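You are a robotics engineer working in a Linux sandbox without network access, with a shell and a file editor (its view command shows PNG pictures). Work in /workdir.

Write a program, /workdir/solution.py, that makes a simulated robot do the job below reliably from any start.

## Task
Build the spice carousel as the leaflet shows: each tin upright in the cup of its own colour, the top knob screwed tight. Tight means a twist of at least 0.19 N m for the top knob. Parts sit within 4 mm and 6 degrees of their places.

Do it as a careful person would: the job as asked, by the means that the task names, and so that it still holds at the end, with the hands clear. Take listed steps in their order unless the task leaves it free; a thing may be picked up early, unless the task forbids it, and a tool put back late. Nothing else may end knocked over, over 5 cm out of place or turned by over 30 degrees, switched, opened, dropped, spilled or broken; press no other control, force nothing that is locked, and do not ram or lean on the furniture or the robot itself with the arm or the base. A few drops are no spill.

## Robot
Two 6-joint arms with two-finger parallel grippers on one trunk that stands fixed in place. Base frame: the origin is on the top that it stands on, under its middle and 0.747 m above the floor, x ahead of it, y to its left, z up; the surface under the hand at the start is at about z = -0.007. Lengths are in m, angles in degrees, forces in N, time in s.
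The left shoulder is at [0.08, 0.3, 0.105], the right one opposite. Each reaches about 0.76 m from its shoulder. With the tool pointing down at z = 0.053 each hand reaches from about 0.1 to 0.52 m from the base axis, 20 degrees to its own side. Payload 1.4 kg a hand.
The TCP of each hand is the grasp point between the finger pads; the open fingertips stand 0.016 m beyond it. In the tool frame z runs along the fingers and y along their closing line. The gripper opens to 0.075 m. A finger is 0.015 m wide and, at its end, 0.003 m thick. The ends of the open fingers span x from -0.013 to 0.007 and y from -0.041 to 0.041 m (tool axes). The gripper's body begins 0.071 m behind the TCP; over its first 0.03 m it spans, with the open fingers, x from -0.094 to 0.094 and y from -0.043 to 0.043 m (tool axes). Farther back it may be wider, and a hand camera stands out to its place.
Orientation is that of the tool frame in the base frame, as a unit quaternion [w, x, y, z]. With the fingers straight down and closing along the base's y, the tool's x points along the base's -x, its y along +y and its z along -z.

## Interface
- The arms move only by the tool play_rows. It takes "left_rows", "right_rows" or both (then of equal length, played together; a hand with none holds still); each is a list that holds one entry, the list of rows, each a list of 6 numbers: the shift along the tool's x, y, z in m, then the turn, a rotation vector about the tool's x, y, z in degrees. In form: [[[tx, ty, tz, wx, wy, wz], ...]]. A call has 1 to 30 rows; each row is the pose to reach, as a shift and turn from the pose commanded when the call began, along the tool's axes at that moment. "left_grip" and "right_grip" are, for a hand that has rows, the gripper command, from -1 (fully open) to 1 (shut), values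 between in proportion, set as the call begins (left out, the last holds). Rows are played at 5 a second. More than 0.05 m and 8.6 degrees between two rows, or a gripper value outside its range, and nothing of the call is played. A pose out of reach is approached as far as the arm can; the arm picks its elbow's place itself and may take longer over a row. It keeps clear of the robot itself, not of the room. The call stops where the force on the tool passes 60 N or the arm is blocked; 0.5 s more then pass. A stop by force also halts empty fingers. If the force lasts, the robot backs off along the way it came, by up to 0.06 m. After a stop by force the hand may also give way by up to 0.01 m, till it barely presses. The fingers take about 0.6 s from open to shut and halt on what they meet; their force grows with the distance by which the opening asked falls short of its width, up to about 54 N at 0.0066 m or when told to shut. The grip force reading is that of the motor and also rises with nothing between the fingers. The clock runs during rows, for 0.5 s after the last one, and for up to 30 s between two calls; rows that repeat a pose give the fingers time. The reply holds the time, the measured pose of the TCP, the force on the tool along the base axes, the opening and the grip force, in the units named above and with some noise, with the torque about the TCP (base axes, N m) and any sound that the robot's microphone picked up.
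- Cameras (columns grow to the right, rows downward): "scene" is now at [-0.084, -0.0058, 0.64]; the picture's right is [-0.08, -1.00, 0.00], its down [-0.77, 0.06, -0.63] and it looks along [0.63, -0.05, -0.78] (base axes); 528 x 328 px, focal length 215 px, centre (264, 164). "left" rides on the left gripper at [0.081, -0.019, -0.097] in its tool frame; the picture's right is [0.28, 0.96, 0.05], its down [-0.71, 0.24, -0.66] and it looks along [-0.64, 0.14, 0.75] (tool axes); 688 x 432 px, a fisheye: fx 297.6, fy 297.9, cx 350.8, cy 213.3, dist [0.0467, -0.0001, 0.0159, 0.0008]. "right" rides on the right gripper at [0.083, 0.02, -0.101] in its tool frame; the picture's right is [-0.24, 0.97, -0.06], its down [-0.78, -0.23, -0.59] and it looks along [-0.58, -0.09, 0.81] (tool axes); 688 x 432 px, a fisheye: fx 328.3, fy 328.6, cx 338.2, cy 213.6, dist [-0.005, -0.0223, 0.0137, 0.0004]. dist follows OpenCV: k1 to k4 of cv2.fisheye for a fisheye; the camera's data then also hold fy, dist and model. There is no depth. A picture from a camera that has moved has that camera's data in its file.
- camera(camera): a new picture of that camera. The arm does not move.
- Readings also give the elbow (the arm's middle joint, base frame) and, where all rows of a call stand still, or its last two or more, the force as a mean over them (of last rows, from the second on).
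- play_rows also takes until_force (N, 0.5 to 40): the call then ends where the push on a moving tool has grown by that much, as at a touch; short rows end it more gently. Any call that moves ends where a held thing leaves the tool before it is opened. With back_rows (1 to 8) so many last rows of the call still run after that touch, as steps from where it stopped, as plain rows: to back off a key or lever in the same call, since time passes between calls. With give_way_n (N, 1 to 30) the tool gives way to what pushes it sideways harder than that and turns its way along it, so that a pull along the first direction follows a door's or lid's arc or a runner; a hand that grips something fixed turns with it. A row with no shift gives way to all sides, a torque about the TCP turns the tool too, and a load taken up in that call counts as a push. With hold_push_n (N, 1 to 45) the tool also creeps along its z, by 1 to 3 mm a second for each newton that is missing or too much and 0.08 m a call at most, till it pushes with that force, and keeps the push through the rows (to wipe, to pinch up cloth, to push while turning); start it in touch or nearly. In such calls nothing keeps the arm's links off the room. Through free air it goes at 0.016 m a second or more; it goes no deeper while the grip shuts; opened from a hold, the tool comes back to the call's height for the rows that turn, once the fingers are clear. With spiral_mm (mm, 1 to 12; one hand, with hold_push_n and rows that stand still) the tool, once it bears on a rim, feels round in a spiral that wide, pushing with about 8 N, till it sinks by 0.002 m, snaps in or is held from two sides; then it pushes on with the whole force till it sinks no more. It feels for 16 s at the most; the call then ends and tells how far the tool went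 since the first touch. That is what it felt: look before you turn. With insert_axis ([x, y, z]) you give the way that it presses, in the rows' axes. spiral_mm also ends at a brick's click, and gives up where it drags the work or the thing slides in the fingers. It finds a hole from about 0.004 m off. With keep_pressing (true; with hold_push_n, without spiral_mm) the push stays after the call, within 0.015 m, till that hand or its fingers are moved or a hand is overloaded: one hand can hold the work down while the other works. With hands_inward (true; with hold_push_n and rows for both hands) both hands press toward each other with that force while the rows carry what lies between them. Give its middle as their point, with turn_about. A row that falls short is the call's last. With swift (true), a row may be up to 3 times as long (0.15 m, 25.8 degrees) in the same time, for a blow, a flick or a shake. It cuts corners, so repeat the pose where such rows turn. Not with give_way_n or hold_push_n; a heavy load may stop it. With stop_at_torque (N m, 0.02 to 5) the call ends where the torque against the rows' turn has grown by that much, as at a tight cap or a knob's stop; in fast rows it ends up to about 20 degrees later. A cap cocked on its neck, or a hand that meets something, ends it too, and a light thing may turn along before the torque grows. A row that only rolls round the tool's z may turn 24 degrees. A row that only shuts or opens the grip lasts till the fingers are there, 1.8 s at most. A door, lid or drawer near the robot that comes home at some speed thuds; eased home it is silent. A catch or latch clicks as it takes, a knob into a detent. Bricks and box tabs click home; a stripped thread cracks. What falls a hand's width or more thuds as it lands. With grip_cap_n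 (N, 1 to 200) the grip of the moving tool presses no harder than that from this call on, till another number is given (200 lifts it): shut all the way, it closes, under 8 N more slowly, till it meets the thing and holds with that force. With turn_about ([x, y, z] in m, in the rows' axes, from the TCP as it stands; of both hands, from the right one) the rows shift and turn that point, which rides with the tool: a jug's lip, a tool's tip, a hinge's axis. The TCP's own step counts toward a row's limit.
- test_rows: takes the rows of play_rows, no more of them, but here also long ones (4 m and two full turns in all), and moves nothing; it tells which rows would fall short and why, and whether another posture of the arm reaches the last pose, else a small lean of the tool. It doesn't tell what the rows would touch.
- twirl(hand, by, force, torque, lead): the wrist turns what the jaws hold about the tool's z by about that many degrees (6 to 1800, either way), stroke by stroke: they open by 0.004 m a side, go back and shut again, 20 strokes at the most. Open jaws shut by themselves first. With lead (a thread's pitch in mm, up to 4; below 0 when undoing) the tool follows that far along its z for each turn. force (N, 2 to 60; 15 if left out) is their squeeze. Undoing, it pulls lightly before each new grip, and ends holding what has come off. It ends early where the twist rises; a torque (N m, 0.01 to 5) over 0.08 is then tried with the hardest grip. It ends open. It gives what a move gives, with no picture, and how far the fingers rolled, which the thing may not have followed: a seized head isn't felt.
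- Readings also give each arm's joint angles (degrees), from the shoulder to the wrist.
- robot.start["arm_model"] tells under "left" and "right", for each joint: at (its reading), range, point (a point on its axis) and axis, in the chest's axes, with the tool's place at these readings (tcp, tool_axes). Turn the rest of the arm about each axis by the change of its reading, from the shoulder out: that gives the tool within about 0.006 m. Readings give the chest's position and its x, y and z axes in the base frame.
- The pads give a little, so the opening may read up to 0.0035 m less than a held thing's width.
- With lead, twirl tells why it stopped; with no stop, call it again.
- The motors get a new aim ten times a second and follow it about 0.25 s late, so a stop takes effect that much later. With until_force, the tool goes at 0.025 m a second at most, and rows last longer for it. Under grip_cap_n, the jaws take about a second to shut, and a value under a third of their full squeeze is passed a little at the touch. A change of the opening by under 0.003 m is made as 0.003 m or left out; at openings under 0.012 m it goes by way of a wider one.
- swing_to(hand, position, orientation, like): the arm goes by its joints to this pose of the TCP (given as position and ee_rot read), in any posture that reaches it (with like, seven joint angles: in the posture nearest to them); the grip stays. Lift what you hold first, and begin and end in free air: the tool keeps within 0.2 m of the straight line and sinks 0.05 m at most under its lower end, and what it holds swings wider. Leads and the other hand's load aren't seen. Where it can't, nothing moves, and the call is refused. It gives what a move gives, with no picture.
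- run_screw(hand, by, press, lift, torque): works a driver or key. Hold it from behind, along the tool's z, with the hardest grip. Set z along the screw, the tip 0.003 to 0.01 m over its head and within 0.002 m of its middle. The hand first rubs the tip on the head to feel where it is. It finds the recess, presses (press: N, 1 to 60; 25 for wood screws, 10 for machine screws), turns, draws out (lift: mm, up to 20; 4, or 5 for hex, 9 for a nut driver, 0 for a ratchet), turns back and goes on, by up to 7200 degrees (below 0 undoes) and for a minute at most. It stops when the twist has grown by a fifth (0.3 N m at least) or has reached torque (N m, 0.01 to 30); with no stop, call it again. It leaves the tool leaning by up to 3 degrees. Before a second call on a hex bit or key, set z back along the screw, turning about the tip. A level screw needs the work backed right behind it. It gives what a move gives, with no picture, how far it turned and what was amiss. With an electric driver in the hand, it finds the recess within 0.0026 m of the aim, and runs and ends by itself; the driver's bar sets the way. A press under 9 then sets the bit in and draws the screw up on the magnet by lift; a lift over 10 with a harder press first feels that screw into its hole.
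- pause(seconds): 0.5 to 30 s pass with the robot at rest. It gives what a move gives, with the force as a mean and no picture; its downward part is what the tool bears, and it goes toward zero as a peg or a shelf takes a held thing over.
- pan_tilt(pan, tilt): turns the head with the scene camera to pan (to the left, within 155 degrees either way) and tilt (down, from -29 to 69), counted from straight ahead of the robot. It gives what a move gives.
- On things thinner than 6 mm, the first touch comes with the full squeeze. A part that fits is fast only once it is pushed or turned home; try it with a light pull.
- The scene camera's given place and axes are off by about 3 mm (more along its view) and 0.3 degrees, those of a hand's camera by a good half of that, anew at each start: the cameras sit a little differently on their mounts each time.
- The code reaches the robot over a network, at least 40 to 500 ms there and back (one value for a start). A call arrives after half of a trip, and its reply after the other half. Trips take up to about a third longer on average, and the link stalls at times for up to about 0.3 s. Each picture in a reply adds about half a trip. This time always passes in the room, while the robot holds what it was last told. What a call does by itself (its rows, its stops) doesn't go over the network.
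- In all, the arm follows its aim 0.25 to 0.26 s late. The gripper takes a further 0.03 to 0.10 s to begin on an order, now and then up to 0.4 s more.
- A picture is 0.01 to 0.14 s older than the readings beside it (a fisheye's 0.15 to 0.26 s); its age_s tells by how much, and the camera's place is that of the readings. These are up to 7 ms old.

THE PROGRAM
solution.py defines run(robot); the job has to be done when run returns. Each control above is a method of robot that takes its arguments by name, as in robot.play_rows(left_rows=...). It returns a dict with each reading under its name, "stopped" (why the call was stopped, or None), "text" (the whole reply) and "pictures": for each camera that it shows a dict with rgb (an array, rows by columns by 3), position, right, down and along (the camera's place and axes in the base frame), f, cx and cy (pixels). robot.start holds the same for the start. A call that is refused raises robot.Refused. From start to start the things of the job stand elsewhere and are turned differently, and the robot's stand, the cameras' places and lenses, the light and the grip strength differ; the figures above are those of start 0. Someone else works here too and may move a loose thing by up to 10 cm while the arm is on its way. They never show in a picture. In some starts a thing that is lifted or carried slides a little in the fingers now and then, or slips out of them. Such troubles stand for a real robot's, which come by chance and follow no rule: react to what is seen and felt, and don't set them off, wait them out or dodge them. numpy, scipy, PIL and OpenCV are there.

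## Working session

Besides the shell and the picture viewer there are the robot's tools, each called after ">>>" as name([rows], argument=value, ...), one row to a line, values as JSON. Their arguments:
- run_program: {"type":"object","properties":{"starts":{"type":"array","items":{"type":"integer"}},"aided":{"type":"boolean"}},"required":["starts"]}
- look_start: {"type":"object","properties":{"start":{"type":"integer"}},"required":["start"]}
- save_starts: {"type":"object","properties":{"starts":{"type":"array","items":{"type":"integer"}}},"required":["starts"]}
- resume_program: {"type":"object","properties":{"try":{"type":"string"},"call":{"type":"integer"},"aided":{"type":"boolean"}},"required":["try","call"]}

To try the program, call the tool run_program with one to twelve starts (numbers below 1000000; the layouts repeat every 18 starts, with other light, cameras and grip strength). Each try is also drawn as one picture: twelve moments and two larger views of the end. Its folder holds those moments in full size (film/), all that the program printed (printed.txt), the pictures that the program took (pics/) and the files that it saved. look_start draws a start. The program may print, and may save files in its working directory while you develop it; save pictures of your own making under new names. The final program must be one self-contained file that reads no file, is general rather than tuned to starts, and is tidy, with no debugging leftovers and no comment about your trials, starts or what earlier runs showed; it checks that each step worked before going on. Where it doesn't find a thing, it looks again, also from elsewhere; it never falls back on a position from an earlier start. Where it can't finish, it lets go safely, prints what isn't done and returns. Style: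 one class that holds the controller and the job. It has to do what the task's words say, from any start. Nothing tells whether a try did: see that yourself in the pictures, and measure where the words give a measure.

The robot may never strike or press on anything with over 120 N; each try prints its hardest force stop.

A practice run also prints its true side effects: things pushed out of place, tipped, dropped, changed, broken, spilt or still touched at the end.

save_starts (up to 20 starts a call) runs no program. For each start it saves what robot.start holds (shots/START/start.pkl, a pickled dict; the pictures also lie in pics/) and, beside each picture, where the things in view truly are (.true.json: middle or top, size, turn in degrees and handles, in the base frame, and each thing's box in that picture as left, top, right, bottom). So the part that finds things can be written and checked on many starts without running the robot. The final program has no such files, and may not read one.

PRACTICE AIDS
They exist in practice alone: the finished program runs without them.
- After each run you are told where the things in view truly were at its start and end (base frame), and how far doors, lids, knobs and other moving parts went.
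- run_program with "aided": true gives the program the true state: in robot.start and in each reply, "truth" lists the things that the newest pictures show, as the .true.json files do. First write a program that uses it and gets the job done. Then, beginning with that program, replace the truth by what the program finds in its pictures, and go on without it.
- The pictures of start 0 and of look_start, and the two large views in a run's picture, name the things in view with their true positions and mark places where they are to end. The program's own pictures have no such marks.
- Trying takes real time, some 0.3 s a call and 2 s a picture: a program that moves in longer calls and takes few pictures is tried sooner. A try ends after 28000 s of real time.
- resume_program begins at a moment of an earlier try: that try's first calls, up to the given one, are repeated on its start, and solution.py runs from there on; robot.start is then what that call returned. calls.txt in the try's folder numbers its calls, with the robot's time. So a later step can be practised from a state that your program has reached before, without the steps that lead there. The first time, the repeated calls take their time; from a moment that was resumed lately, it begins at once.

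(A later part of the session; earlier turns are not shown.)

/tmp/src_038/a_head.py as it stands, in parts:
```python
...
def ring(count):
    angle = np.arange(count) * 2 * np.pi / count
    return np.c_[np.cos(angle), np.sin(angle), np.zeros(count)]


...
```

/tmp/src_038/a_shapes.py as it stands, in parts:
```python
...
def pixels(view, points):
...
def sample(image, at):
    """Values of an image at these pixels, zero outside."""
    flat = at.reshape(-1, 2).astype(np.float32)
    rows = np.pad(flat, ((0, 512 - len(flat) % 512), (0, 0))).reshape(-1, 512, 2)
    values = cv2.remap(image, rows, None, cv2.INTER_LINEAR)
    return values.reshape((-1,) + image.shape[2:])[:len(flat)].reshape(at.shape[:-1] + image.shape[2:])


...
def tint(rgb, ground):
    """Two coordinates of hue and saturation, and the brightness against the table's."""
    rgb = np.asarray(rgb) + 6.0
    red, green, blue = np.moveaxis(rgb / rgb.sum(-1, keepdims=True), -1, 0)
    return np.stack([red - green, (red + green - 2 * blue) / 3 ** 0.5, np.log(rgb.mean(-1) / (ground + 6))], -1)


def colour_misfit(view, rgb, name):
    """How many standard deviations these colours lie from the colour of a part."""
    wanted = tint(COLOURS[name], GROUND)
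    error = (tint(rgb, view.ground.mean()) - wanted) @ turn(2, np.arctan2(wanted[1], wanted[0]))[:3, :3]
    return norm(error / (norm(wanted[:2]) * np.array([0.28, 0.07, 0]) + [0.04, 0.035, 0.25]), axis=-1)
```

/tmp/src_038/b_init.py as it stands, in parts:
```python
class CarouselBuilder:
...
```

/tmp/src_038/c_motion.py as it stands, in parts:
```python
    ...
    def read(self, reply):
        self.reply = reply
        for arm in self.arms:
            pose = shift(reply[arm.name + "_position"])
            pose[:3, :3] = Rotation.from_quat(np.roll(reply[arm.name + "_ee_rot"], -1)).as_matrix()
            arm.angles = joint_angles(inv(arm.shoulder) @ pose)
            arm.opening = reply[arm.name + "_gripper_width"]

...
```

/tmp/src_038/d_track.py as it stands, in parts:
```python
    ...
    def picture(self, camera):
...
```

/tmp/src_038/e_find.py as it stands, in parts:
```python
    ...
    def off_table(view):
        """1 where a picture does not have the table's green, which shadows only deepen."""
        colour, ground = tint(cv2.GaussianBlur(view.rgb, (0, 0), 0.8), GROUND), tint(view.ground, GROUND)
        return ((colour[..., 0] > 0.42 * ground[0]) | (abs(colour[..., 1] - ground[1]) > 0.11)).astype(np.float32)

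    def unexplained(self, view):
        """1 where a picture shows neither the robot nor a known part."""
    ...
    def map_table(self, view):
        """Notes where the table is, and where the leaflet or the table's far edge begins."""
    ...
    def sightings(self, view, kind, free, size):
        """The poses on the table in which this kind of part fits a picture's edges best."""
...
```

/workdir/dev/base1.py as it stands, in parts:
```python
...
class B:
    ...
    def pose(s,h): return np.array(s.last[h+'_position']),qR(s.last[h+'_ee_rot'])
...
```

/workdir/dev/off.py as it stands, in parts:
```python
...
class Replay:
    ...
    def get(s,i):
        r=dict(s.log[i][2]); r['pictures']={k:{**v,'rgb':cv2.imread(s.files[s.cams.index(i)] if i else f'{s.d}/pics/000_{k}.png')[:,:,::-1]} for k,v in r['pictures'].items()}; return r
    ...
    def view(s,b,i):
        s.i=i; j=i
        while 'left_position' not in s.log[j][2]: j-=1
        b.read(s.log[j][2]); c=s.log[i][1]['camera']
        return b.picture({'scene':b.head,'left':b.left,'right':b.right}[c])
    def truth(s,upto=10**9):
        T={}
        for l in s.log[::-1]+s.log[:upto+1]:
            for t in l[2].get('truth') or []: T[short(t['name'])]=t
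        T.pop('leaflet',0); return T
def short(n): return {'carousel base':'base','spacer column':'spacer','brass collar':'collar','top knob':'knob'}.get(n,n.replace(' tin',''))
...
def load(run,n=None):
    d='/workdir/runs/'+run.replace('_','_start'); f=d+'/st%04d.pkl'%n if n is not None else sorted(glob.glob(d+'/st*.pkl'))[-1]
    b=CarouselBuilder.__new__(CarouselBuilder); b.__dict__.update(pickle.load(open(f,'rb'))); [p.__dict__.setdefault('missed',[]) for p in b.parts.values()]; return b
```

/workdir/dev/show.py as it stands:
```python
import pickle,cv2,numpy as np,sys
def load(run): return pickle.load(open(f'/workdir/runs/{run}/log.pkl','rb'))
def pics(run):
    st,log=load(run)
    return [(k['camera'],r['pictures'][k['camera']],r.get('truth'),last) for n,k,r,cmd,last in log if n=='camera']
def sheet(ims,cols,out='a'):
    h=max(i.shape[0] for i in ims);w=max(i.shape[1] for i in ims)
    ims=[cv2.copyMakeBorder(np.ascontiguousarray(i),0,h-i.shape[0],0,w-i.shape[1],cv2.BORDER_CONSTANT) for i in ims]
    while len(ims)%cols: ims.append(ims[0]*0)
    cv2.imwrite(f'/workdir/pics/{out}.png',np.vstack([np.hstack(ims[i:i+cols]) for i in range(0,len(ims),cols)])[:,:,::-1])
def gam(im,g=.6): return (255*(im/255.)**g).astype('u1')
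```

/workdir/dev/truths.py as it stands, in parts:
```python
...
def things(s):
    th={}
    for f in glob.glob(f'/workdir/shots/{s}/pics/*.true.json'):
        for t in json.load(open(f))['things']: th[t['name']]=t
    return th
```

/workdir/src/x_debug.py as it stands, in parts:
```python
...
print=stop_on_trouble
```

>>> run_program(starts=[108,110,114,115,116,117,118,119,120,121,122,123], aided=true)

```text
start 108: the program ran to its end; ended at 347 s after 140 calls; force stops 0; side effects: none; picture: runs/039_start108/film.png
truly, at the start (base frame, m): carousel base middle [0.385, 0.194, 0.095], turned -108.0 degrees; ball race middle [0.099, 0.143, -0.001], turned -8.0 degrees; paprika tin middle [0.22, -0.112, 0.021], turned 116.0 degrees; turmeric tin middle [0.138, 0.063, 0.021], turned 134.0 degrees; oregano tin middle [0.288, -0.291, 0.021], turned -60.0 degrees; cinnamon tin middle [0.465, 0.016, 0.021], turned 67.0 degrees; poppy tin middle [0.38, -0.016, 0.021], turned 176.0 degrees; garlic tin middle [0.333, -0.195, 0.021], turned 26.0 degrees; large turntable middle [0.411, 0.57, 0.011], turned 119.0 degrees; cumin tin middle [0.48, 0.106, 0.021], turned 108.0 degrees; sumac tin middle [0.459, -0.138, 0.021], turned -69.0 degrees; pepper tin middle [0.227, 0.146, 0.021], turned 146.0 degrees; ginger tin middle [0.325, 0.079, 0.021], turned 144.0 degrees; small turntable middle [0.478, 0.339, 0.021], turned -92.0 degrees; spacer column middle [0.295, -0.071, 0.021], turned 151.0 degrees; brass collar middle [0.346, -0.096, -0.001], turned 178.0 degrees
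truly, at the end (base frame, m): carousel base middle [0.385, 0.194, 0.095], turned -108.0 degrees; ball race middle [0.099, 0.143, -0.001], turned -8.0 degrees; paprika tin middle [0.22, -0.112, 0.021], turned 116.0 degrees; turmeric tin middle [0.138, 0.063, 0.021], turned 134.0 degrees; oregano tin middle [0.288, -0.291, 0.021], turned -60.0 degrees; cinnamon tin middle [0.465, 0.016, 0.021], turned 67.0 degrees; poppy tin middle [0.38, -0.016, 0.021], turned 176.0 degrees; garlic tin middle [0.333, -0.195, 0.021], turned 26.0 degrees; large turntable middle [0.411, 0.57, 0.011], turned 119.0 degrees; cumin tin middle [0.48, 0.106, 0.021], turned 108.0 degrees; sumac tin middle [0.459, -0.138, 0.021], turned -69.0 degrees; pepper tin middle [0.227, 0.146, 0.021], turned 146.0 degrees; ginger tin middle [0.325, 0.079, 0.021], turned 144.0 degrees; small turntable middle [0.478, 0.339, 0.021], turned -92.0 degrees; spacer column middle [0.295, -0.071, 0.021], turned 151.0 degrees; brass collar middle [0.346, -0.096, -0.001], turned 178.0 degrees

start 110: the program ran to its end; ended at 333 s after 135 calls; force stops 0; side effects: none; picture: runs/039_start110/film.png
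truly, at the start (base frame, m): carousel base middle [0.326, 0.165, 0.096], turned -75.0 degrees; paprika tin middle [0.389, -0.085, 0.02], turned 47.0 degrees; turmeric tin middle [0.396, 0.051, 0.02], turned 82.0 degrees; oregano tin middle [0.313, 0.002, 0.02], turned 18.0 degrees; cinnamon tin middle [0.306, -0.358, 0.02], turned -129.0 degrees; poppy tin middle [0.222, -0.049, 0.02], turned -39.0 degrees; garlic tin middle [0.555, -0.15, 0.02], turned 161.0 degrees; large turntable middle [0.303, 0.607, 0.011], turned -172.0 degrees; cumin tin middle [0.111, 0.01, 0.02], turned -36.0 degrees; sumac tin middle [0.25, -0.117, 0.02], turned 59.0 degrees; pepper tin middle [0.11, -0.151, 0.02], turned 19.0 degrees; ginger tin middle [0.474, -0.262, 0.02], turned -118.0 degrees; small turntable middle [0.405, 0.362, 0.021], turned -77.0 degrees; spacer column middle [0.457, -0.192, 0.021], turned -61.0 degrees; brass collar middle [0.464, -0.07, -0.001], turned -91.0 degrees; top knob middle [0.356, -0.169, 0.01], turned -63.0 degrees
truly, at the end (base frame, m): carousel base middle [0.326, 0.165, 0.096], turned -75.0 degrees; paprika tin middle [0.389, -0.085, 0.02], turned 47.0 degrees; turmeric tin middle [0.396, 0.051, 0.02], turned 82.0 degrees; oregano tin middle [0.313, 0.002, 0.02], turned 18.0 degrees; cinnamon tin middle [0.306, -0.358, 0.02], turned -129.0 degrees; poppy tin middle [0.222, -0.049, 0.02], turned -39.0 degrees; garlic tin middle [0.555, -0.15, 0.02], turned 161.0 degrees; large turntable middle [0.303, 0.607, 0.011], turned -172.0 degrees; cumin tin middle [0.111, 0.01, 0.02], turned -36.0 degrees; sumac tin middle [0.25, -0.117, 0.02], turned 59.0 degrees; pepper tin middle [0.11, -0.151, 0.02], turned 19.0 degrees; ginger tin middle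 [0.474, -0.262, 0.02], turned -118.0 degrees; small turntable middle [0.405, 0.362, 0.021], turned -77.0 degrees; spacer column middle [0.457, -0.192, 0.021], turned -61.0 degrees; brass collar middle [0.464, -0.07, -0.001], turned -91.0 degrees; top knob middle [0.356, -0.169, 0.01], turned -63.0 degrees

start 114: the program ran to its end; ended at 109 s after 43 calls; force stops 0; side effects: none; picture: runs/039_start114/film.png
truly, at the start (base frame, m): carousel base middle [0.288, 0.184, 0.099], turned -54.0 degrees; ball race middle [0.509, 0.23, 0.004], turned 105.0 degrees; paprika tin middle [0.44, 0.18, 0.026], turned -72.0 degrees; turmeric tin middle [0.518, -0.018, 0.026], turned 52.0 degrees; oregano tin middle [0.324, -0.085, 0.026], turned -132.0 degrees; cinnamon tin middle [0.268, 0.011, 0.026], turned -3.0 degrees; poppy tin middle [0.482, 0.069, 0.026], turned 174.0 degrees; garlic tin middle [0.582, -0.039, 0.026], turned 136.0 degrees; large turntable middle [0.162, 0.509, 0.016], turned -120.0 degrees; cumin tin middle [0.113, 0.184, 0.026], turned -49.0 degrees; sumac tin middle [0.437, 0.267, 0.026], turned -26.0 degrees; pepper tin middle [0.176, -0.102, 0.026], turned -10.0 degrees; ginger tin middle [0.321, -0.175, 0.026], turned 78.0 degrees; small turntable middle [0.422, 0.445, 0.026], turned 2.0 degrees; spacer column middle [0.398, -0.081, 0.026], turned 46.0 degrees; brass collar middle [0.34, 0.017, 0.004], turned 159.0 degrees
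truly, at the end (base frame, m): carousel base middle [0.288, 0.184, 0.099], turned -54.0 degrees; ball race middle [0.509, 0.23, 0.004], turned 105.0 degrees; paprika tin middle [0.44, 0.18, 0.026], turned -72.0 degrees; turmeric tin middle [0.518, -0.018, 0.026], turned 52.0 degrees; oregano tin middle [0.324, -0.085, 0.026], turned -132.0 degrees; cinnamon tin middle [0.268, 0.011, 0.026], turned -3.0 degrees; poppy tin middle [0.482, 0.069, 0.026], turned 174.0 degrees; garlic tin middle [0.582, -0.039, 0.026], turned 136.0 degrees; large turntable middle [0.162, 0.509, 0.016], turned -120.0 degrees; cumin tin middle [0.113, 0.184, 0.026], turned -49.0 degrees; sumac tin middle [0.437, 0.267, 0.026], turned -26.0 degrees; pepper tin middle [0.176, -0.102, 0.026], turned -10.0 degrees; ginger tin middle [0.321, -0.175, 0.026], turned 78.0 degrees; small turntable middle [0.422, 0.445, 0.026], turned 2.0 degrees; spacer column middle [0.398, -0.081, 0.026], turned 46.0 degrees; brass collar middle [0.34, 0.017, 0.004], turned 159.0 degrees

start 115: the program ran to its end; ended at 96 s after 43 calls; force stops 0; side effects: none; picture: runs/039_start115/film.png
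truly, at the start (base frame, m): carousel base middle [0.234, 0.164, 0.108], turned 4.0 degrees; ball race middle [0.458, 0.27, 0.006], turned -95.0 degrees; paprika tin middle [0.264, -0.043, 0.029], turned 151.0 degrees; turmeric tin middle [0.504, -0.093, 0.029], turned -115.0 degrees; oregano tin middle [0.207, -0.15, 0.029], turned 58.0 degrees; cinnamon tin middle [0.378, 0.232, 0.029], turned 27.0 degrees; poppy tin middle [0.342, -0.023, 0.029], turned -151.0 degrees; garlic tin middle [0.453, 0.066, 0.029], turned 102.0 degrees; large turntable middle [0.231, 0.672, 0.019], turned -150.0 degrees; cumin tin middle [0.161, -0.026, 0.029], turned 96.0 degrees; sumac tin middle [0.418, -0.151, 0.029], turned 73.0 degrees; pepper tin middle [0.278, 0.346, 0.029], turned 165.0 degrees; ginger tin middle [0.319, 0.074, 0.029], turned -36.0 degrees; small turntable middle [0.398, 0.42, 0.029], turned -89.0 degrees; spacer column middle [0.289, -0.152, 0.029], turned -49.0 degrees; brass collar middle [0.355, 0.185, 0.006], turned 77.0 degrees
truly, at the end (base frame, m): carousel base middle [0.234, 0.164, 0.108], turned 4.0 degrees; ball race middle [0.458, 0.27, 0.006], turned -95.0 degrees; paprika tin middle [0.264, -0.043, 0.029], turned 151.0 degrees; turmeric tin middle [0.504, -0.093, 0.029], turned -115.0 degrees; oregano tin middle [0.207, -0.15, 0.029], turned 58.0 degrees; cinnamon tin middle [0.378, 0.232, 0.029], turned 27.0 degrees; poppy tin middle [0.342, -0.023, 0.029], turned -151.0 degrees; garlic tin middle [0.453, 0.066, 0.029], turned 102.0 degrees; large turntable middle [0.231, 0.672, 0.019], turned -150.0 degrees; cumin tin middle [0.161, -0.026, 0.029], turned 96.0 degrees; sumac tin middle [0.418, -0.151, 0.029], turned 73.0 degrees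; pepper tin middle [0.278, 0.346, 0.029], turned 165.0 degrees; ginger tin middle [0.319, 0.074, 0.029], turned -36.0 degrees; small turntable middle [0.398, 0.42, 0.029], turned -89.0 degrees; spacer column middle [0.289, -0.152, 0.029], turned -49.0 degrees; brass collar middle [0.355, 0.185, 0.006], turned 77.0 degrees

start 116: the program ran to its end; ended at 101 s after 43 calls; force stops 0; side effects: none; picture: runs/039_start116/film.png
truly, at the start (base frame, m): carousel base middle [0.324, 0.216, 0.104], turned -14.0 degrees; ball race middle [0.452, 0.187, 0.005], turned -53.0 degrees; paprika tin middle [0.448, -0.036, 0.027], turned 76.0 degrees; turmeric tin middle [0.009, -0.163, 0.027], turned -147.0 degrees; oregano tin middle [0.178, 0.277, 0.027], turned -79.0 degrees; cinnamon tin middle [0.164, 0.106, 0.027], turned -5.0 degrees; poppy tin middle [0.267, -0.114, 0.027], turned -137.0 degrees; garlic tin middle [0.456, -0.128, 0.027], turned 47.0 degrees; large turntable middle [0.201, 0.583, 0.017], turned -72.0 degrees; cumin tin middle [0.347, 0.036, 0.027], turned 137.0 degrees; sumac tin middle [0.191, -0.047, 0.027], turned 155.0 degrees; pepper tin middle [0.307, 0.357, 0.027], turned -96.0 degrees; ginger tin middle [0.532, -0.073, 0.027], turned -14.0 degrees; small turntable middle [0.453, 0.404, 0.027], turned -75.0 degrees; spacer column middle [0.356, -0.099, 0.027], turned 141.0 degrees; brass collar middle [0.45, 0.276, 0.005], turned 64.0 degrees
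truly, at the end (base frame, m): carousel base middle [0.324, 0.216, 0.104], turned -14.0 degrees; ball race middle [0.452, 0.187, 0.005], turned -53.0 degrees; paprika tin middle [0.448, -0.036, 0.027], turned 76.0 degrees; turmeric tin middle [0.009, -0.163, 0.027], turned -147.0 degrees; oregano tin middle [0.178, 0.277, 0.027], turned -79.0 degrees; cinnamon tin middle [0.164, 0.106, 0.027], turned -5.0 degrees; poppy tin middle [0.267, -0.114, 0.027], turned -137.0 degrees; garlic tin middle [0.456, -0.128, 0.027], turned 47.0 degrees; large turntable middle [0.201, 0.583, 0.017], turned -72.0 degrees; cumin tin middle [0.347, 0.036, 0.027], turned 137.0 degrees; sumac tin middle [0.191, -0.047, 0.027], turned 155.0 degrees; pepper tin middle [0.307, 0.357, 0.027], turned -96.0 degrees; ginger tin middle [0.532, -0.073, 0.027], turned -14.0 degrees; small turntable middle [0.453, 0.404, 0.027], turned -75.0 degrees; spacer column middle [0.356, -0.099, 0.027], turned 141.0 degrees; brass collar middle [0.45, 0.276, 0.005], turned 64.0 degrees

start 117: the program ran to its end; ended at 85 s after 33 calls; force stops 0; side effects: none; picture: runs/039_start117/film.png
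truly, at the start (base frame, m): carousel base middle [0.263, 0.21, 0.107], turned -92.0 degrees; ball race middle [0.284, 0.365, 0.006], turned 13.0 degrees; paprika tin middle [0.167, -0.029, 0.029], turned 122.0 degrees; turmeric tin middle [0.289, 0.044, 0.029], turned -49.0 degrees; oregano tin middle [0.473, 0.029, 0.029], turned -122.0 degrees; cinnamon tin middle [0.473, 0.207, 0.029], turned 147.0 degrees; poppy tin middle [0.477, -0.092, 0.029], turned -96.0 degrees; garlic tin middle [0.432, -0.25, 0.029], turned -85.0 degrees; large turntable middle [0.488, 0.615, 0.019], turned -108.0 degrees; cumin tin middle [0.31, -0.202, 0.029], turned 129.0 degrees; sumac tin middle [0.407, 0.036, 0.029], turned 108.0 degrees; pepper tin middle [0.301, -0.102, 0.029], turned -52.0 degrees; ginger tin middle [0.377, -0.09, 0.029], turned -78.0 degrees; small turntable middle [0.45, 0.35, 0.029], turned -92.0 degrees; spacer column middle [0.28, -0.032, 0.029], turned 68.0 degrees; brass collar middle [0.542, -0.029, 0.006], turned 103.0 degrees
truly, at the end (base frame, m): carousel base middle [0.236, 0.154, 0.107], turned -90.0 degrees; ball race middle [0.284, 0.365, 0.006], turned 13.0 degrees; paprika tin middle [0.167, -0.029, 0.029], turned 122.0 degrees; turmeric tin middle [0.289, 0.044, 0.029], turned -49.0 degrees; oregano tin middle [0.473, 0.029, 0.029], turned -122.0 degrees; cinnamon tin middle [0.473, 0.207, 0.029], turned 147.0 degrees; poppy tin middle [0.477, -0.092, 0.029], turned -96.0 degrees; garlic tin middle [0.432, -0.25, 0.029], turned -85.0 degrees; large turntable middle [0.488, 0.615, 0.019], turned -108.0 degrees; cumin tin middle [0.31, -0.202, 0.029], turned 129.0 degrees; sumac tin middle [0.407, 0.036, 0.029], turned 108.0 degrees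; pepper tin middle [0.301, -0.102, 0.029], turned -52.0 degrees; ginger tin middle [0.377, -0.09, 0.029], turned -78.0 degrees; small turntable middle [0.45, 0.35, 0.029], turned -92.0 degrees; spacer column middle [0.28, -0.032, 0.029], turned 68.0 degrees; brass collar middle [0.542, -0.029, 0.006], turned 103.0 degrees

start 118: the program ran to its end; ended at 92 s after 43 calls; force stops 0; side effects: none; picture: runs/039_start118/film.png
truly, at the start (base frame, m): carousel base middle [0.17, 0.018, 0.096], turned -122.0 degrees; ball race middle [0.51, -0.114, -0.002], turned 57.0 degrees; paprika tin middle [0.525, -0.416, 0.02], turned -88.0 degrees; turmeric tin middle [0.275, -0.515, 0.02], turned 124.0 degrees; oregano tin middle [0.133, -0.186, 0.02], turned 110.0 degrees; cinnamon tin middle [0.373, -0.327, 0.02], turned -178.0 degrees; poppy tin middle [0.402, -0.454, 0.02], turned -10.0 degrees; garlic tin middle [0.085, -0.563, 0.02], turned 149.0 degrees; large turntable middle [0.248, 0.304, 0.01], turned 85.0 degrees; cumin tin middle [0.287, -0.292, 0.02], turned -170.0 degrees; sumac tin middle [0.144, -0.387, 0.02], turned 22.0 degrees; pepper tin middle [0.51, -0.197, 0.02], turned 40.0 degrees; ginger tin middle [0.457, -0.267, 0.02], turned -135.0 degrees; small turntable middle [0.448, 0.014, 0.021], turned -95.0 degrees; spacer column middle [0.28, -0.178, 0.021], turned 15.0 degrees; brass collar middle [0.337, -0.206, -0.002], turned -147.0 degrees
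truly, at the end (base frame, m): carousel base middle [0.17, 0.018, 0.096], turned -122.0 degrees; ball race middle [0.51, -0.114, -0.002], turned 57.0 degrees; paprika tin middle [0.525, -0.416, 0.02], turned -88.0 degrees; turmeric tin middle [0.275, -0.515, 0.02], turned 124.0 degrees; oregano tin middle [0.133, -0.186, 0.02], turned 110.0 degrees; cinnamon tin middle [0.373, -0.327, 0.02], turned -178.0 degrees; poppy tin middle [0.402, -0.454, 0.02], turned -10.0 degrees; garlic tin middle [0.085, -0.563, 0.02], turned 149.0 degrees; large turntable middle [0.248, 0.304, 0.01], turned 85.0 degrees; cumin tin middle [0.287, -0.292, 0.02], turned -170.0 degrees; sumac tin middle [0.144, -0.387, 0.02], turned 22.0 degrees; pepper tin middle [0.51, -0.197, 0.02], turned 40.0 degrees; ginger tin middle [0.457, -0.267, 0.02], turned -135.0 degrees; small turntable middle [0.448, 0.014, 0.021], turned -95.0 degrees; spacer column middle [0.28, -0.178, 0.021], turned 15.0 degrees; brass collar middle [0.337, -0.206, -0.002], turned -147.0 degrees

start 119: the program ran to its end; ended at 92 s after 43 calls; force stops 0; side effects: none; picture: runs/039_start119/film.png
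truly, at the start (base frame, m): carousel base middle [0.272, 0.117, 0.092], turned -94.0 degrees; ball race middle [0.513, 0.041, -0.003], turned 137.0 degrees; paprika tin middle [0.487, 0.138, 0.018], turned 178.0 degrees; turmeric tin middle [0.253, -0.167, 0.018], turned 160.0 degrees; oregano tin middle [0.477, -0.04, 0.018], turned 119.0 degrees; cinnamon tin middle [0.523, -0.165, 0.018], turned 169.0 degrees; poppy tin middle [0.4, -0.103, 0.018], turned 83.0 degrees; garlic tin middle [0.33, -0.057, 0.018], turned 162.0 degrees; large turntable middle [0.212, 0.493, 0.009], turned 17.0 degrees; cumin tin middle [0.153, -0.214, 0.018], turned 52.0 degrees; sumac tin middle [0.342, -0.404, 0.018], turned -30.0 degrees; pepper tin middle [0.423, 0.169, 0.018], turned 134.0 degrees; ginger tin middle [0.431, -0.184, 0.018], turned 126.0 degrees; small turntable middle [0.451, 0.345, 0.019], turned -90.0 degrees; spacer column middle [0.43, 0.002, 0.019], turned 100.0 degrees; brass collar middle [0.186, -0.049, -0.003], turned 176.0 degrees
truly, at the end (base frame, m): carousel base middle [0.272, 0.117, 0.092], turned -94.0 degrees; ball race middle [0.513, 0.041, -0.003], turned 137.0 degrees; paprika tin middle [0.487, 0.138, 0.018], turned 178.0 degrees; turmeric tin middle [0.253, -0.167, 0.018], turned 160.0 degrees; oregano tin middle [0.477, -0.04, 0.018], turned 119.0 degrees; cinnamon tin middle [0.523, -0.165, 0.018], turned 169.0 degrees; poppy tin middle [0.4, -0.103, 0.018], turned 83.0 degrees; garlic tin middle [0.33, -0.057, 0.018], turned 162.0 degrees; large turntable middle [0.212, 0.493, 0.009], turned 17.0 degrees; cumin tin middle [0.153, -0.214, 0.018], turned 52.0 degrees; sumac tin middle [0.342, -0.404, 0.018], turned -30.0 degrees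; pepper tin middle [0.423, 0.169, 0.018], turned 134.0 degrees; ginger tin middle [0.431, -0.184, 0.018], turned 126.0 degrees; small turntable middle [0.451, 0.345, 0.019], turned -90.0 degrees; spacer column middle [0.43, 0.002, 0.019], turned 100.0 degrees; brass collar middle [0.186, -0.049, -0.003], turned 176.0 degrees

start 120: the program ran to its end; ended at 97 s after 43 calls; force stops 0; side effects: none; picture: runs/039_start120/film.png
truly, at the start (base frame, m): carousel base middle [0.291, 0.127, 0.101], turned -102.0 degrees; ball race middle [0.393, -0.251, 0.004], turned -5.0 degrees; paprika tin middle [0.369, -0.028, 0.026], turned -94.0 degrees; turmeric tin middle [0.247, -0.344, 0.026], turned -15.0 degrees; oregano tin middle [0.434, -0.048, 0.026], turned 104.0 degrees; cinnamon tin middle [0.205, -0.188, 0.026], turned 16.0 degrees; poppy tin middle [0.42, 0.02, 0.026], turned -86.0 degrees; garlic tin middle [0.291, 0.313, 0.026], turned 152.0 degrees; large turntable middle [0.32, 0.542, 0.016], turned -108.0 degrees; cumin tin middle [0.459, 0.129, 0.026], turned 56.0 degrees; sumac tin middle [0.16, 0.17, 0.026], turned -54.0 degrees; pepper tin middle [0.199, -0.023, 0.026], turned -99.0 degrees; ginger tin middle [0.325, -0.167, 0.026], turned 18.0 degrees; small turntable middle [0.421, 0.326, 0.026], turned -78.0 degrees; spacer column middle [0.386, -0.188, 0.026], turned 160.0 degrees; brass collar middle [0.278, 0.012, 0.004], turned 174.0 degrees
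truly, at the end (base frame, m): carousel base middle [0.291, 0.127, 0.101], turned -102.0 degrees; ball race middle [0.393, -0.251, 0.004], turned -5.0 degrees; paprika tin middle [0.369, -0.028, 0.026], turned -94.0 degrees; turmeric tin middle [0.247, -0.344, 0.026], turned -15.0 degrees; oregano tin middle [0.434, -0.048, 0.026], turned 104.0 degrees; cinnamon tin middle [0.205, -0.188, 0.026], turned 16.0 degrees; poppy tin middle [0.42, 0.02, 0.026], turned -86.0 degrees; garlic tin middle [0.291, 0.313, 0.026], turned 152.0 degrees; large turntable middle [0.32, 0.542, 0.016], turned -108.0 degrees; cumin tin middle [0.459, 0.129, 0.026], turned 56.0 degrees; sumac tin middle [0.16, 0.17, 0.026], turned -54.0 degrees; pepper tin middle [0.199, -0.023, 0.026], turned -99.0 degrees; ginger tin middle [0.325, -0.167, 0.026], turned 18.0 degrees; small turntable middle [0.421, 0.326, 0.026], turned -78.0 degrees; spacer column middle [0.386, -0.188, 0.026], turned 160.0 degrees; brass collar middle [0.278, 0.012, 0.004], turned 174.0 degrees

start 121: the program ran to its end; ended at 98 s after 43 calls; force stops 0; side effects: none; picture: runs/039_start121/film.png
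truly, at the start (base frame, m): carousel base middle [0.336, 0.189, 0.089], turned -111.0 degrees; ball race middle [0.219, 0.283, 0.0], turned 0.0 degrees; paprika tin middle [0.153, -0.266, 0.02], turned 151.0 degrees; turmeric tin middle [0.351, -0.1, 0.02], turned 97.0 degrees; oregano tin middle [0.44, -0.034, 0.02], turned 84.0 degrees; cinnamon tin middle [0.235, 0.387, 0.02], turned -7.0 degrees; poppy tin middle [0.27, 0.023, 0.02], turned 117.0 degrees; garlic tin middle [0.427, 0.032, 0.02], turned 58.0 degrees; large turntable middle [0.478, 0.529, 0.011], turned 70.0 degrees; cumin tin middle [0.358, 0.01, 0.02], turned -110.0 degrees; sumac tin middle [0.428, -0.115, 0.02], turned -167.0 degrees; pepper tin middle [0.492, 0.141, 0.02], turned 74.0 degrees; ginger tin middle [0.209, 0.144, 0.02], turned 36.0 degrees; small turntable middle [0.459, 0.319, 0.021], turned -106.0 degrees; spacer column middle [0.176, -0.023, 0.021], turned 30.0 degrees; brass collar middle [0.493, 0.22, 0.0], turned -65.0 degrees
truly, at the end (base frame, m): carousel base middle [0.336, 0.189, 0.089], turned -111.0 degrees; ball race middle [0.219, 0.283, 0.0], turned 0.0 degrees; paprika tin middle [0.153, -0.266, 0.02], turned 151.0 degrees; turmeric tin middle [0.351, -0.1, 0.02], turned 97.0 degrees; oregano tin middle [0.44, -0.034, 0.02], turned 84.0 degrees; cinnamon tin middle [0.235, 0.387, 0.02], turned -7.0 degrees; poppy tin middle [0.27, 0.023, 0.02], turned 117.0 degrees; garlic tin middle [0.427, 0.032, 0.02], turned 58.0 degrees; large turntable middle [0.478, 0.529, 0.011], turned 70.0 degrees; cumin tin middle [0.358, 0.01, 0.02], turned -110.0 degrees; sumac tin middle [0.428, -0.115, 0.02], turned -167.0 degrees; pepper tin middle [0.492, 0.141, 0.02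], turned 74.0 degrees; ginger tin middle [0.209, 0.144, 0.02], turned 36.0 degrees; small turntable middle [0.459, 0.319, 0.021], turned -106.0 degrees; spacer column middle [0.176, -0.023, 0.021], turned 30.0 degrees; brass collar middle [0.493, 0.22, 0.0], turned -65.0 degrees

start 122: the program ran to its end; ended at 83 s after 33 calls; force stops 0; side effects: none; picture: runs/039_start122/film.png
truly, at the start (base frame, m): carousel base middle [0.276, 0.157, 0.102], turned -77.0 degrees; ball race middle [0.095, 0.171, 0.003], turned 152.0 degrees; paprika tin middle [0.446, 0.124, 0.025], turned -160.0 degrees; turmeric tin middle [0.221, -0.074, 0.025], turned -44.0 degrees; oregano tin middle [0.284, -0.188, 0.025], turned -102.0 degrees; cinnamon tin middle [0.097, 0.082, 0.025], turned 71.0 degrees; poppy tin middle [0.424, -0.172, 0.025], turned 160.0 degrees; garlic tin middle [0.218, 0.05, 0.025], turned -54.0 degrees; large turntable middle [0.225, 0.494, 0.015], turned 15.0 degrees; cumin tin middle [0.337, -0.049, 0.025], turned 176.0 degrees; sumac tin middle [0.396, 0.246, 0.025], turned -96.0 degrees; pepper tin middle [0.452, 0.054, 0.025], turned 171.0 degrees; ginger tin middle [0.456, -0.033, 0.025], turned 4.0 degrees; small turntable middle [0.439, 0.417, 0.026], turned 99.0 degrees; spacer column middle [0.26, 0.294, 0.026], turned -38.0 degrees; brass collar middle [0.4, 0.108, 0.003], turned -166.0 degrees
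truly, at the end (base frame, m): carousel base middle [0.219, 0.192, 0.102], turned -77.0 degrees; ball race middle [0.095, 0.171, 0.003], turned 152.0 degrees; paprika tin middle [0.446, 0.124, 0.025], turned -160.0 degrees; turmeric tin middle [0.221, -0.074, 0.025], turned -44.0 degrees; oregano tin middle [0.284, -0.188, 0.025], turned -102.0 degrees; cinnamon tin middle [0.097, 0.082, 0.025], turned 71.0 degrees; poppy tin middle [0.424, -0.172, 0.025], turned 160.0 degrees; garlic tin middle [0.218, 0.05, 0.025], turned -54.0 degrees; large turntable middle [0.225, 0.494, 0.015], turned 15.0 degrees; cumin tin middle [0.337, -0.049, 0.025], turned 176.0 degrees; sumac tin middle [0.396, 0.246, 0.025], turned -96.0 degrees; pepper tin middle [0.452, 0.054, 0.025], turned 171.0 degrees; ginger tin middle [0.456, -0.033, 0.025], turned 4.0 degrees; small turntable middle [0.439, 0.417, 0.026], turned 99.0 degrees; spacer column middle [0.26, 0.294, 0.026], turned -38.0 degrees; brass collar middle [0.4, 0.108, 0.003], turned -166.0 degrees

start 123: the program ran to its end; ended at 101 s after 43 calls; force stops 0; side effects: none; picture: runs/039_start123/film.png
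truly, at the start (base frame, m): carousel base middle [0.241, 0.351, 0.092], turned -81.0 degrees; ball race middle [0.411, 0.178, -0.002], turned -125.0 degrees; paprika tin middle [0.25, -0.078, 0.019], turned 21.0 degrees; turmeric tin middle [0.04, -0.131, 0.019], turned -62.0 degrees; oregano tin middle [0.394, -0.094, 0.019], turned -81.0 degrees; cinnamon tin middle [0.324, 0.028, 0.019], turned 60.0 degrees; poppy tin middle [0.208, 0.189, 0.019], turned 68.0 degrees; garlic tin middle [0.464, 0.044, 0.019], turned 141.0 degrees; large turntable middle [0.376, 0.57, 0.01], turned 163.0 degrees; cumin tin middle [0.456, -0.184, 0.019], turned 60.0 degrees; sumac tin middle [0.229, -0.305, 0.019], turned -10.0 degrees; pepper tin middle [0.241, 0.084, 0.019], turned 7.0 degrees; ginger tin middle [0.381, -0.162, 0.019], turned 152.0 degrees; small turntable middle [0.464, 0.31, 0.019], turned -112.0 degrees; spacer column middle [0.212, 0.024, 0.019], turned 120.0 degrees; brass collar middle [0.399, 0.099, -0.002], turned -178.0 degrees
truly, at the end (base frame, m): carousel base middle [0.241, 0.351, 0.092], turned -81.0 degrees; ball race middle [0.411, 0.178, -0.002], turned -125.0 degrees; paprika tin middle [0.25, -0.078, 0.019], turned 21.0 degrees; turmeric tin middle [0.04, -0.131, 0.019], turned -62.0 degrees; oregano tin middle [0.394, -0.094, 0.019], turned -81.0 degrees; cinnamon tin middle [0.324, 0.028, 0.019], turned 60.0 degrees; poppy tin middle [0.208, 0.189, 0.019], turned 68.0 degrees; garlic tin middle [0.464, 0.044, 0.019], turned 141.0 degrees; large turntable middle [0.376, 0.57, 0.01], turned 163.0 degrees; cumin tin middle [0.456, -0.184, 0.019], turned 60.0 degrees; sumac tin middle [0.229, -0.305, 0.019], turned -10.0 degrees;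 pepper tin middle [0.241, 0.084, 0.019], turned 7.0 degrees; ginger tin middle [0.381, -0.162, 0.019], turned 152.0 degrees; small turntable middle [0.464, 0.31, 0.019], turned -112.0 degrees; spacer column middle [0.212, 0.024, 0.019], turned 120.0 degrees; brass collar middle [0.399, 0.099, -0.002], turned -178.0 degrees
```

```bash
cd /workdir; for s in 108 110; do echo == $s; grep -E "find|Trying|together|forget" runs/039_start$s/out.txt | cut -c1-160 | head -30; done; grep -E "find|Trying" runs/039_start1{14,15,16,17,18,19,20,21,22,23}/out.txt | cut -c15-160
```

```text
== 108
  10   26   find scene unknown ['pepper', 'base']
  18   45   find scene unknown ['base']
  20   48   together right paprika True 0.72
  35   87   together left paprika True 0.66
  45  106   together scene large turntable False 0.16
  64  149   together scene large turntable False 0.22
Trying again: not all parts can be found
== 110
  10   26   find scene unknown ['base']
  20   48   together right paprika True 0.69
  35   86   together left paprika True 0.76
  45  106   together scene small turntable False 0.41
Trying again: not all parts can be found
114/out.txt:  10   28   find scene unknown []
115/out.txt:  10   26   find scene unknown []
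116/out.txt:  10   27   find scene unknown ['collar']
116/out.txt:  12   31   find scene unknown []
117/out.txt:  10   27   find scene unknown []
117/out.txt:Trying again: something has been moved
118/out.txt:  10   26   find scene unknown ['garlic']
118/out.txt:  18   43   find scene unknown []
119/out.txt:  10   26   find scene unknown []
120/out.txt:  10   26   find scene unknown []
121/out.txt:  10   26   find scene unknown ['pepper', 'base']
121/out.txt:  12   30   find scene unknown ['base']
121/out.txt:  18   45   find scene unknown []
122/out.txt:  10   26   find scene unknown []
122/out.txt:Trying again: something has been moved
123/out.txt:  10   26   find scene unknown ['base']
123/out.txt:  24   54   find right unknown []
```

```bash
cd /workdir/dev && cat > b1.py <<'E'
from off import *
ims=[]
for run in sys.argv[1].split('+'):
    R=Replay(run.replace('_','_start')); b=CarouselBuilder(R); i=R.cams[0]; T=R.truth(i)
    v=R.view(b,i); b.map_table(v); c=np.array(T['base']['centre'])*[1,1,0]
    at=pixels(v,c+ring(16)*.05+[0,0,.012]); col=np.median(sample(v.rgb,at),0)
    S=sorted([s for z in (.94,.98,1.02,1.06) for s in b.sightings(v,'base',b.unexplained(v),z)],key=lambda s:-s.match)
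    print(run,'ground',v.ground,tint(v.ground,90),'base',col,tint(col,v.ground.mean()),'off',sample(b.off_table(v),at).mean(),'misfit',colour_misfit(v,col,'base'),[(s.pose[:2,3].round(2),round(s.match,2)) for s in S[:2]])
    m=b.off_table(v)[...,None]; ims+=[gam(v.rgb,.7),(gam(v.rgb,.7)*m+(1-m)*[255,255,255]).astype(np.uint8)]
sheet(ims,2)
E
OMP_NUM_THREADS=1 python b1.py 039_108+039_110+039_121+039_123
```

```text
039_108 ground [48.432 81.18  97.538] [-0.134 -0.154 -0.161] base [15.746 22.246 28.443] [-0.077 -0.129 -1.066] off 0.0 misfit 4.030616244429618 [(array([0.48, 0.34]), np.float64(0.45)), (array([0.48, 0.33]), np.float64(0.42))]
039_110 ground [32.234 80.312 62.562] [-0.249 -0.038 -0.4  ] base [ 8.915 18.659 17.081] [-0.156 -0.061 -1.126] off 0.0 misfit 4.779438233374241 [(array([0.4 , 0.36]), np.float64(0.42)), (array([0.4 , 0.37]), np.float64(0.37))]
039_121 ground [ 68.852 100.977 113.673] [-0.107 -0.11   0.046] base [29.222 36.244 43.772] [-0.055 -0.1   -0.863] off 0.0017089844 misfit 3.0730383637917438 [(array([0.46, 0.31]), np.float64(0.37)), (array([0.46, 0.31]), np.float64(0.36))]
039_123 ground [54.992 81.223 88.129] [-0.108 -0.095 -0.173] base [17.081 22.824 23.631] [-0.07  -0.052 -1.089] off 0.063964844 misfit 2.778119031093363 [(array([0.46, 0.31]), np.float64(0.41)), (array([0.46, 0.31]), np.float64(0.39))]
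```

View /workdir/pics/a.png

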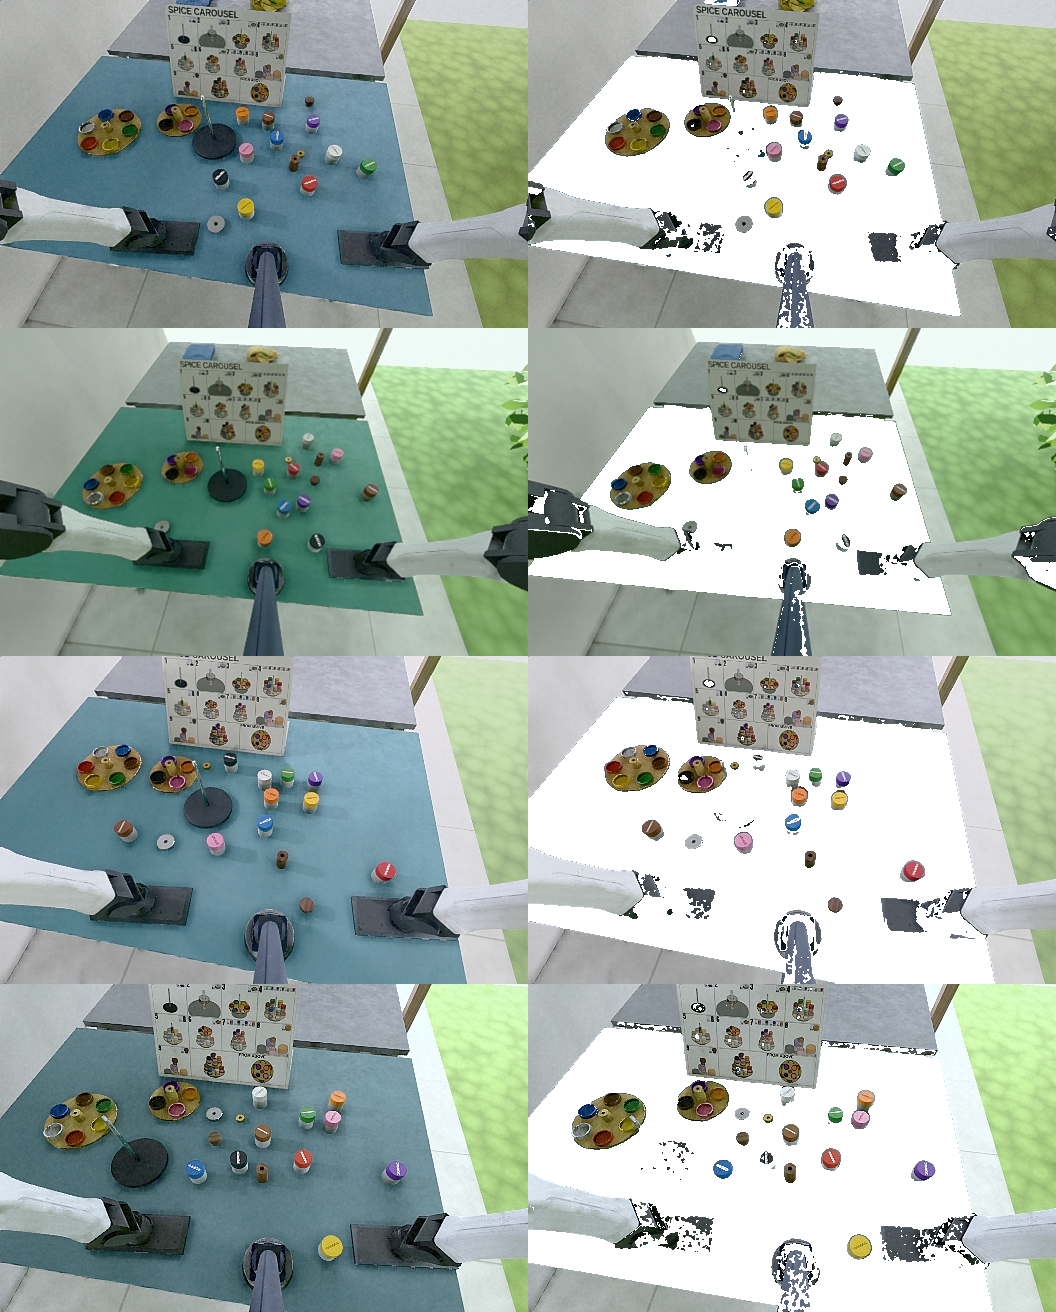

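>>> save_starts(starts=[200,201,202,203,204,205,206,207,208,209,210,211,212,213,214,215,216,217,218,219])

```text
shots/200: start.pkl, pics/000_scene.true.json, pics/000_right.true.json, pics/000_left.true.json
shots/201: start.pkl, pics/000_scene.true.json, pics/000_right.true.json, pics/000_left.true.json
shots/202: start.pkl, pics/000_scene.true.json, pics/000_right.true.json, pics/000_left.true.json
shots/203: start.pkl, pics/000_scene.true.json, pics/000_right.true.json, pics/000_left.true.json
shots/204: start.pkl, pics/000_scene.true.json, pics/000_right.true.json, pics/000_left.true.json
shots/205: start.pkl, pics/000_scene.true.json, pics/000_right.true.json, pics/000_left.true.json
shots/206: start.pkl, pics/000_scene.true.json, pics/000_right.true.json, pics/000_left.true.json
shots/207: start.pkl, pics/000_scene.true.json, pics/000_right.true.json, pics/000_left.true.json
shots/208: start.pkl, pics/000_scene.true.json, pics/000_right.true.json, pics/000_left.true.json
shots/209: start.pkl, pics/000_scene.true.json, pics/000_right.true.json, pics/000_left.true.json
shots/210: start.pkl, pics/000_scene.true.json, pics/000_right.true.json, pics/000_left.true.json
shots/211: start.pkl, pics/000_scene.true.json, pics/000_right.true.json, pics/000_left.true.json
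shots/212: start.pkl, pics/000_scene.true.json, pics/000_right.true.json, pics/000_left.true.json
shots/213: start.pkl, pics/000_scene.true.json, pics/000_right.true.json, pics/000_left.true.json
shots/214: start.pkl, pics/000_scene.true.json, pics/000_right.true.json, pics/000_left.true.json
shots/215: start.pkl, pics/000_scene.true.json, pics/000_right.true.json, pics/000_left.true.json
shots/216: start.pkl, pics/000_scene.true.json, pics/000_right.true.json, pics/000_left.true.json
shots/217: start.pkl, pics/000_scene.true.json, pics/000_right.true.json, pics/000_left.true.json
shots/218: start.pkl, pics/000_scene.true.json, pics/000_right.true.json, pics/000_left.true.json
shots/219: start.pkl, pics/000_scene.true.json, pics/000_right.true.json, pics/000_left.true.json
```

>>> save_starts(starts=[220,221,222,223,224,225,226,227,228,229,230,231,232,233,234,235,236,237,238,239])

```text
shots/220: start.pkl, pics/000_scene.true.json, pics/000_right.true.json, pics/000_left.true.json
shots/221: start.pkl, pics/000_scene.true.json, pics/000_right.true.json, pics/000_left.true.json
shots/222: start.pkl, pics/000_scene.true.json, pics/000_right.true.json, pics/000_left.true.json
shots/223: start.pkl, pics/000_scene.true.json, pics/000_right.true.json, pics/000_left.true.json
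shots/224: start.pkl, pics/000_scene.true.json, pics/000_right.true.json, pics/000_left.true.json
shots/225: start.pkl, pics/000_scene.true.json, pics/000_right.true.json, pics/000_left.true.json
shots/226: start.pkl, pics/000_scene.true.json, pics/000_right.true.json, pics/000_left.true.json
shots/227: start.pkl, pics/000_scene.true.json, pics/000_right.true.json, pics/000_left.true.json
shots/228: start.pkl, pics/000_scene.true.json, pics/000_right.true.json, pics/000_left.true.json
shots/229: start.pkl, pics/000_scene.true.json, pics/000_right.true.json, pics/000_left.true.json
shots/230: start.pkl, pics/000_scene.true.json, pics/000_right.true.json, pics/000_left.true.json
shots/231: start.pkl, pics/000_scene.true.json, pics/000_right.true.json, pics/000_left.true.json
shots/232: start.pkl, pics/000_scene.true.json, pics/000_right.true.json, pics/000_left.true.json
shots/233: start.pkl, pics/000_scene.true.json, pics/000_right.true.json, pics/000_left.true.json
shots/234: start.pkl, pics/000_scene.true.json, pics/000_right.true.json, pics/000_left.true.json
shots/235: start.pkl, pics/000_scene.true.json, pics/000_right.true.json, pics/000_left.true.json
shots/236: start.pkl, pics/000_scene.true.json, pics/000_right.true.json, pics/000_left.true.json
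shots/237: start.pkl, pics/000_scene.true.json, pics/000_right.true.json, pics/000_left.true.json
shots/238: start.pkl, pics/000_scene.true.json, pics/000_right.true.json, pics/000_left.true.json
shots/239: start.pkl, pics/000_scene.true.json, pics/000_right.true.json, pics/000_left.true.json
```

```bash
cd /workdir; cat dev/truths.py dev/show.py; ls shots | wc -l; ls shots/200 shots/200/pics; df -h /workdir | tail -1
```

```text
import json,glob
def things(s):
    th={}
    for f in glob.glob(f'/workdir/shots/{s}/pics/*.true.json'):
        for t in json.load(open(f))['things']: th[t['name']]=t
    return th
import pickle,cv2,numpy as np,sys
def load(run): return pickle.load(open(f'/workdir/runs/{run}/log.pkl','rb'))
def pics(run):
    st,log=load(run)
    return [(k['camera'],r['pictures'][k['camera']],r.get('truth'),last) for n,k,r,cmd,last in log if n=='camera']
def sheet(ims,cols,out='a'):
    h=max(i.shape[0] for i in ims);w=max(i.shape[1] for i in ims)
    ims=[cv2.copyMakeBorder(np.ascontiguousarray(i),0,h-i.shape[0],0,w-i.shape[1],cv2.BORDER_CONSTANT) for i in ims]
    while len(ims)%cols: ims.append(ims[0]*0)
    cv2.imwrite(f'/workdir/pics/{out}.png',np.vstack([np.hstack(ims[i:i+cols]) for i in range(0,len(ims),cols)])[:,:,::-1])
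def gam(im,g=.6): return (255*(im/255.)**g).astype('u1')
76
shots/200:
pics
start.pkl

shots/200/pics:
000_left.json
000_left.png
000_left.true.json
000_right.json
000_right.png
000_right.true.json
000_scene.json
000_scene.png
000_scene.true.json
/dev/vda        252G  5.2G   76G   7% /
```

```bash
cd /workdir/dev && cat > ds.py <<'E'
# dataset of (builder, view, truth) from saved starts and from runs' first scene pictures
from off import *
from truths import things
class Still:
    Refused=KeyError
    def __init__(s,n): s.start=pickle.load(open(f'/workdir/shots/{n}/start.pkl','rb'))
    def camera(s,camera): return s.start
LAY={}
for n in sorted(map(int,os.listdir('/workdir/shots'))):
    for k,t in things(n).items(): LAY.setdefault(n%18,{})[short(k)]=t
for d in glob.glob('/workdir/runs/03[2679]_start*'):
    L=pickle.load(open(d+'/log.pkl','rb'))
    for l in L[:12]:
        for t in l[2].get('truth') or []: LAY[int(d.split('start')[1])%18].setdefault(short(t['name']),t)
for T in LAY.values(): T.pop('leaflet',0)
def stills():
    for n in sorted(map(int,os.listdir('/workdir/shots'))):
        b=CarouselBuilder(Still(n)); yield 's%d'%n,b,LAY[n%18]
def parked():
    seen=set()
    for d in sorted(glob.glob('/workdir/runs/0[3-9]*_start*'))[::-1]:
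        n=int(d.split('start')[1].split('_')[0])
        if n in seen or not os.path.exists(d+'/log.pkl'): continue
        R=Replay(d.split('/')[-1])
        if R.start is None or not R.cams or R.log[R.cams[0]-1][0]!='pan_tilt' or R.cams[0]>14: continue
        seen.add(n); b=CarouselBuilder(R); R.i=R.cams[0]; b.read(R.log[R.i-1][2]); yield 'r%d'%n,b,LAY[n%18]
E
cat > c1.py <<'E'
from ds import *
ims=[]
for n,b,T in list(stills())+list(parked()):
    v=b.picture(b.head); im=cv2.resize(gam(v.rgb,.8),(140,87),interpolation=cv2.INTER_AREA); cv2.putText(im,n,(2,84),0,.4,(255,0,0)); ims.append(im)
print(len(ims),[len(T) for T in LAY.values()]); sheet(ims,10)
E
OMP_NUM_THREADS=1 python c1.py
```

```text
104 [16, 16, 17, 16, 16, 16, 16, 16, 16, 16, 17, 16, 16, 16, 16, 16, 16, 16]
```

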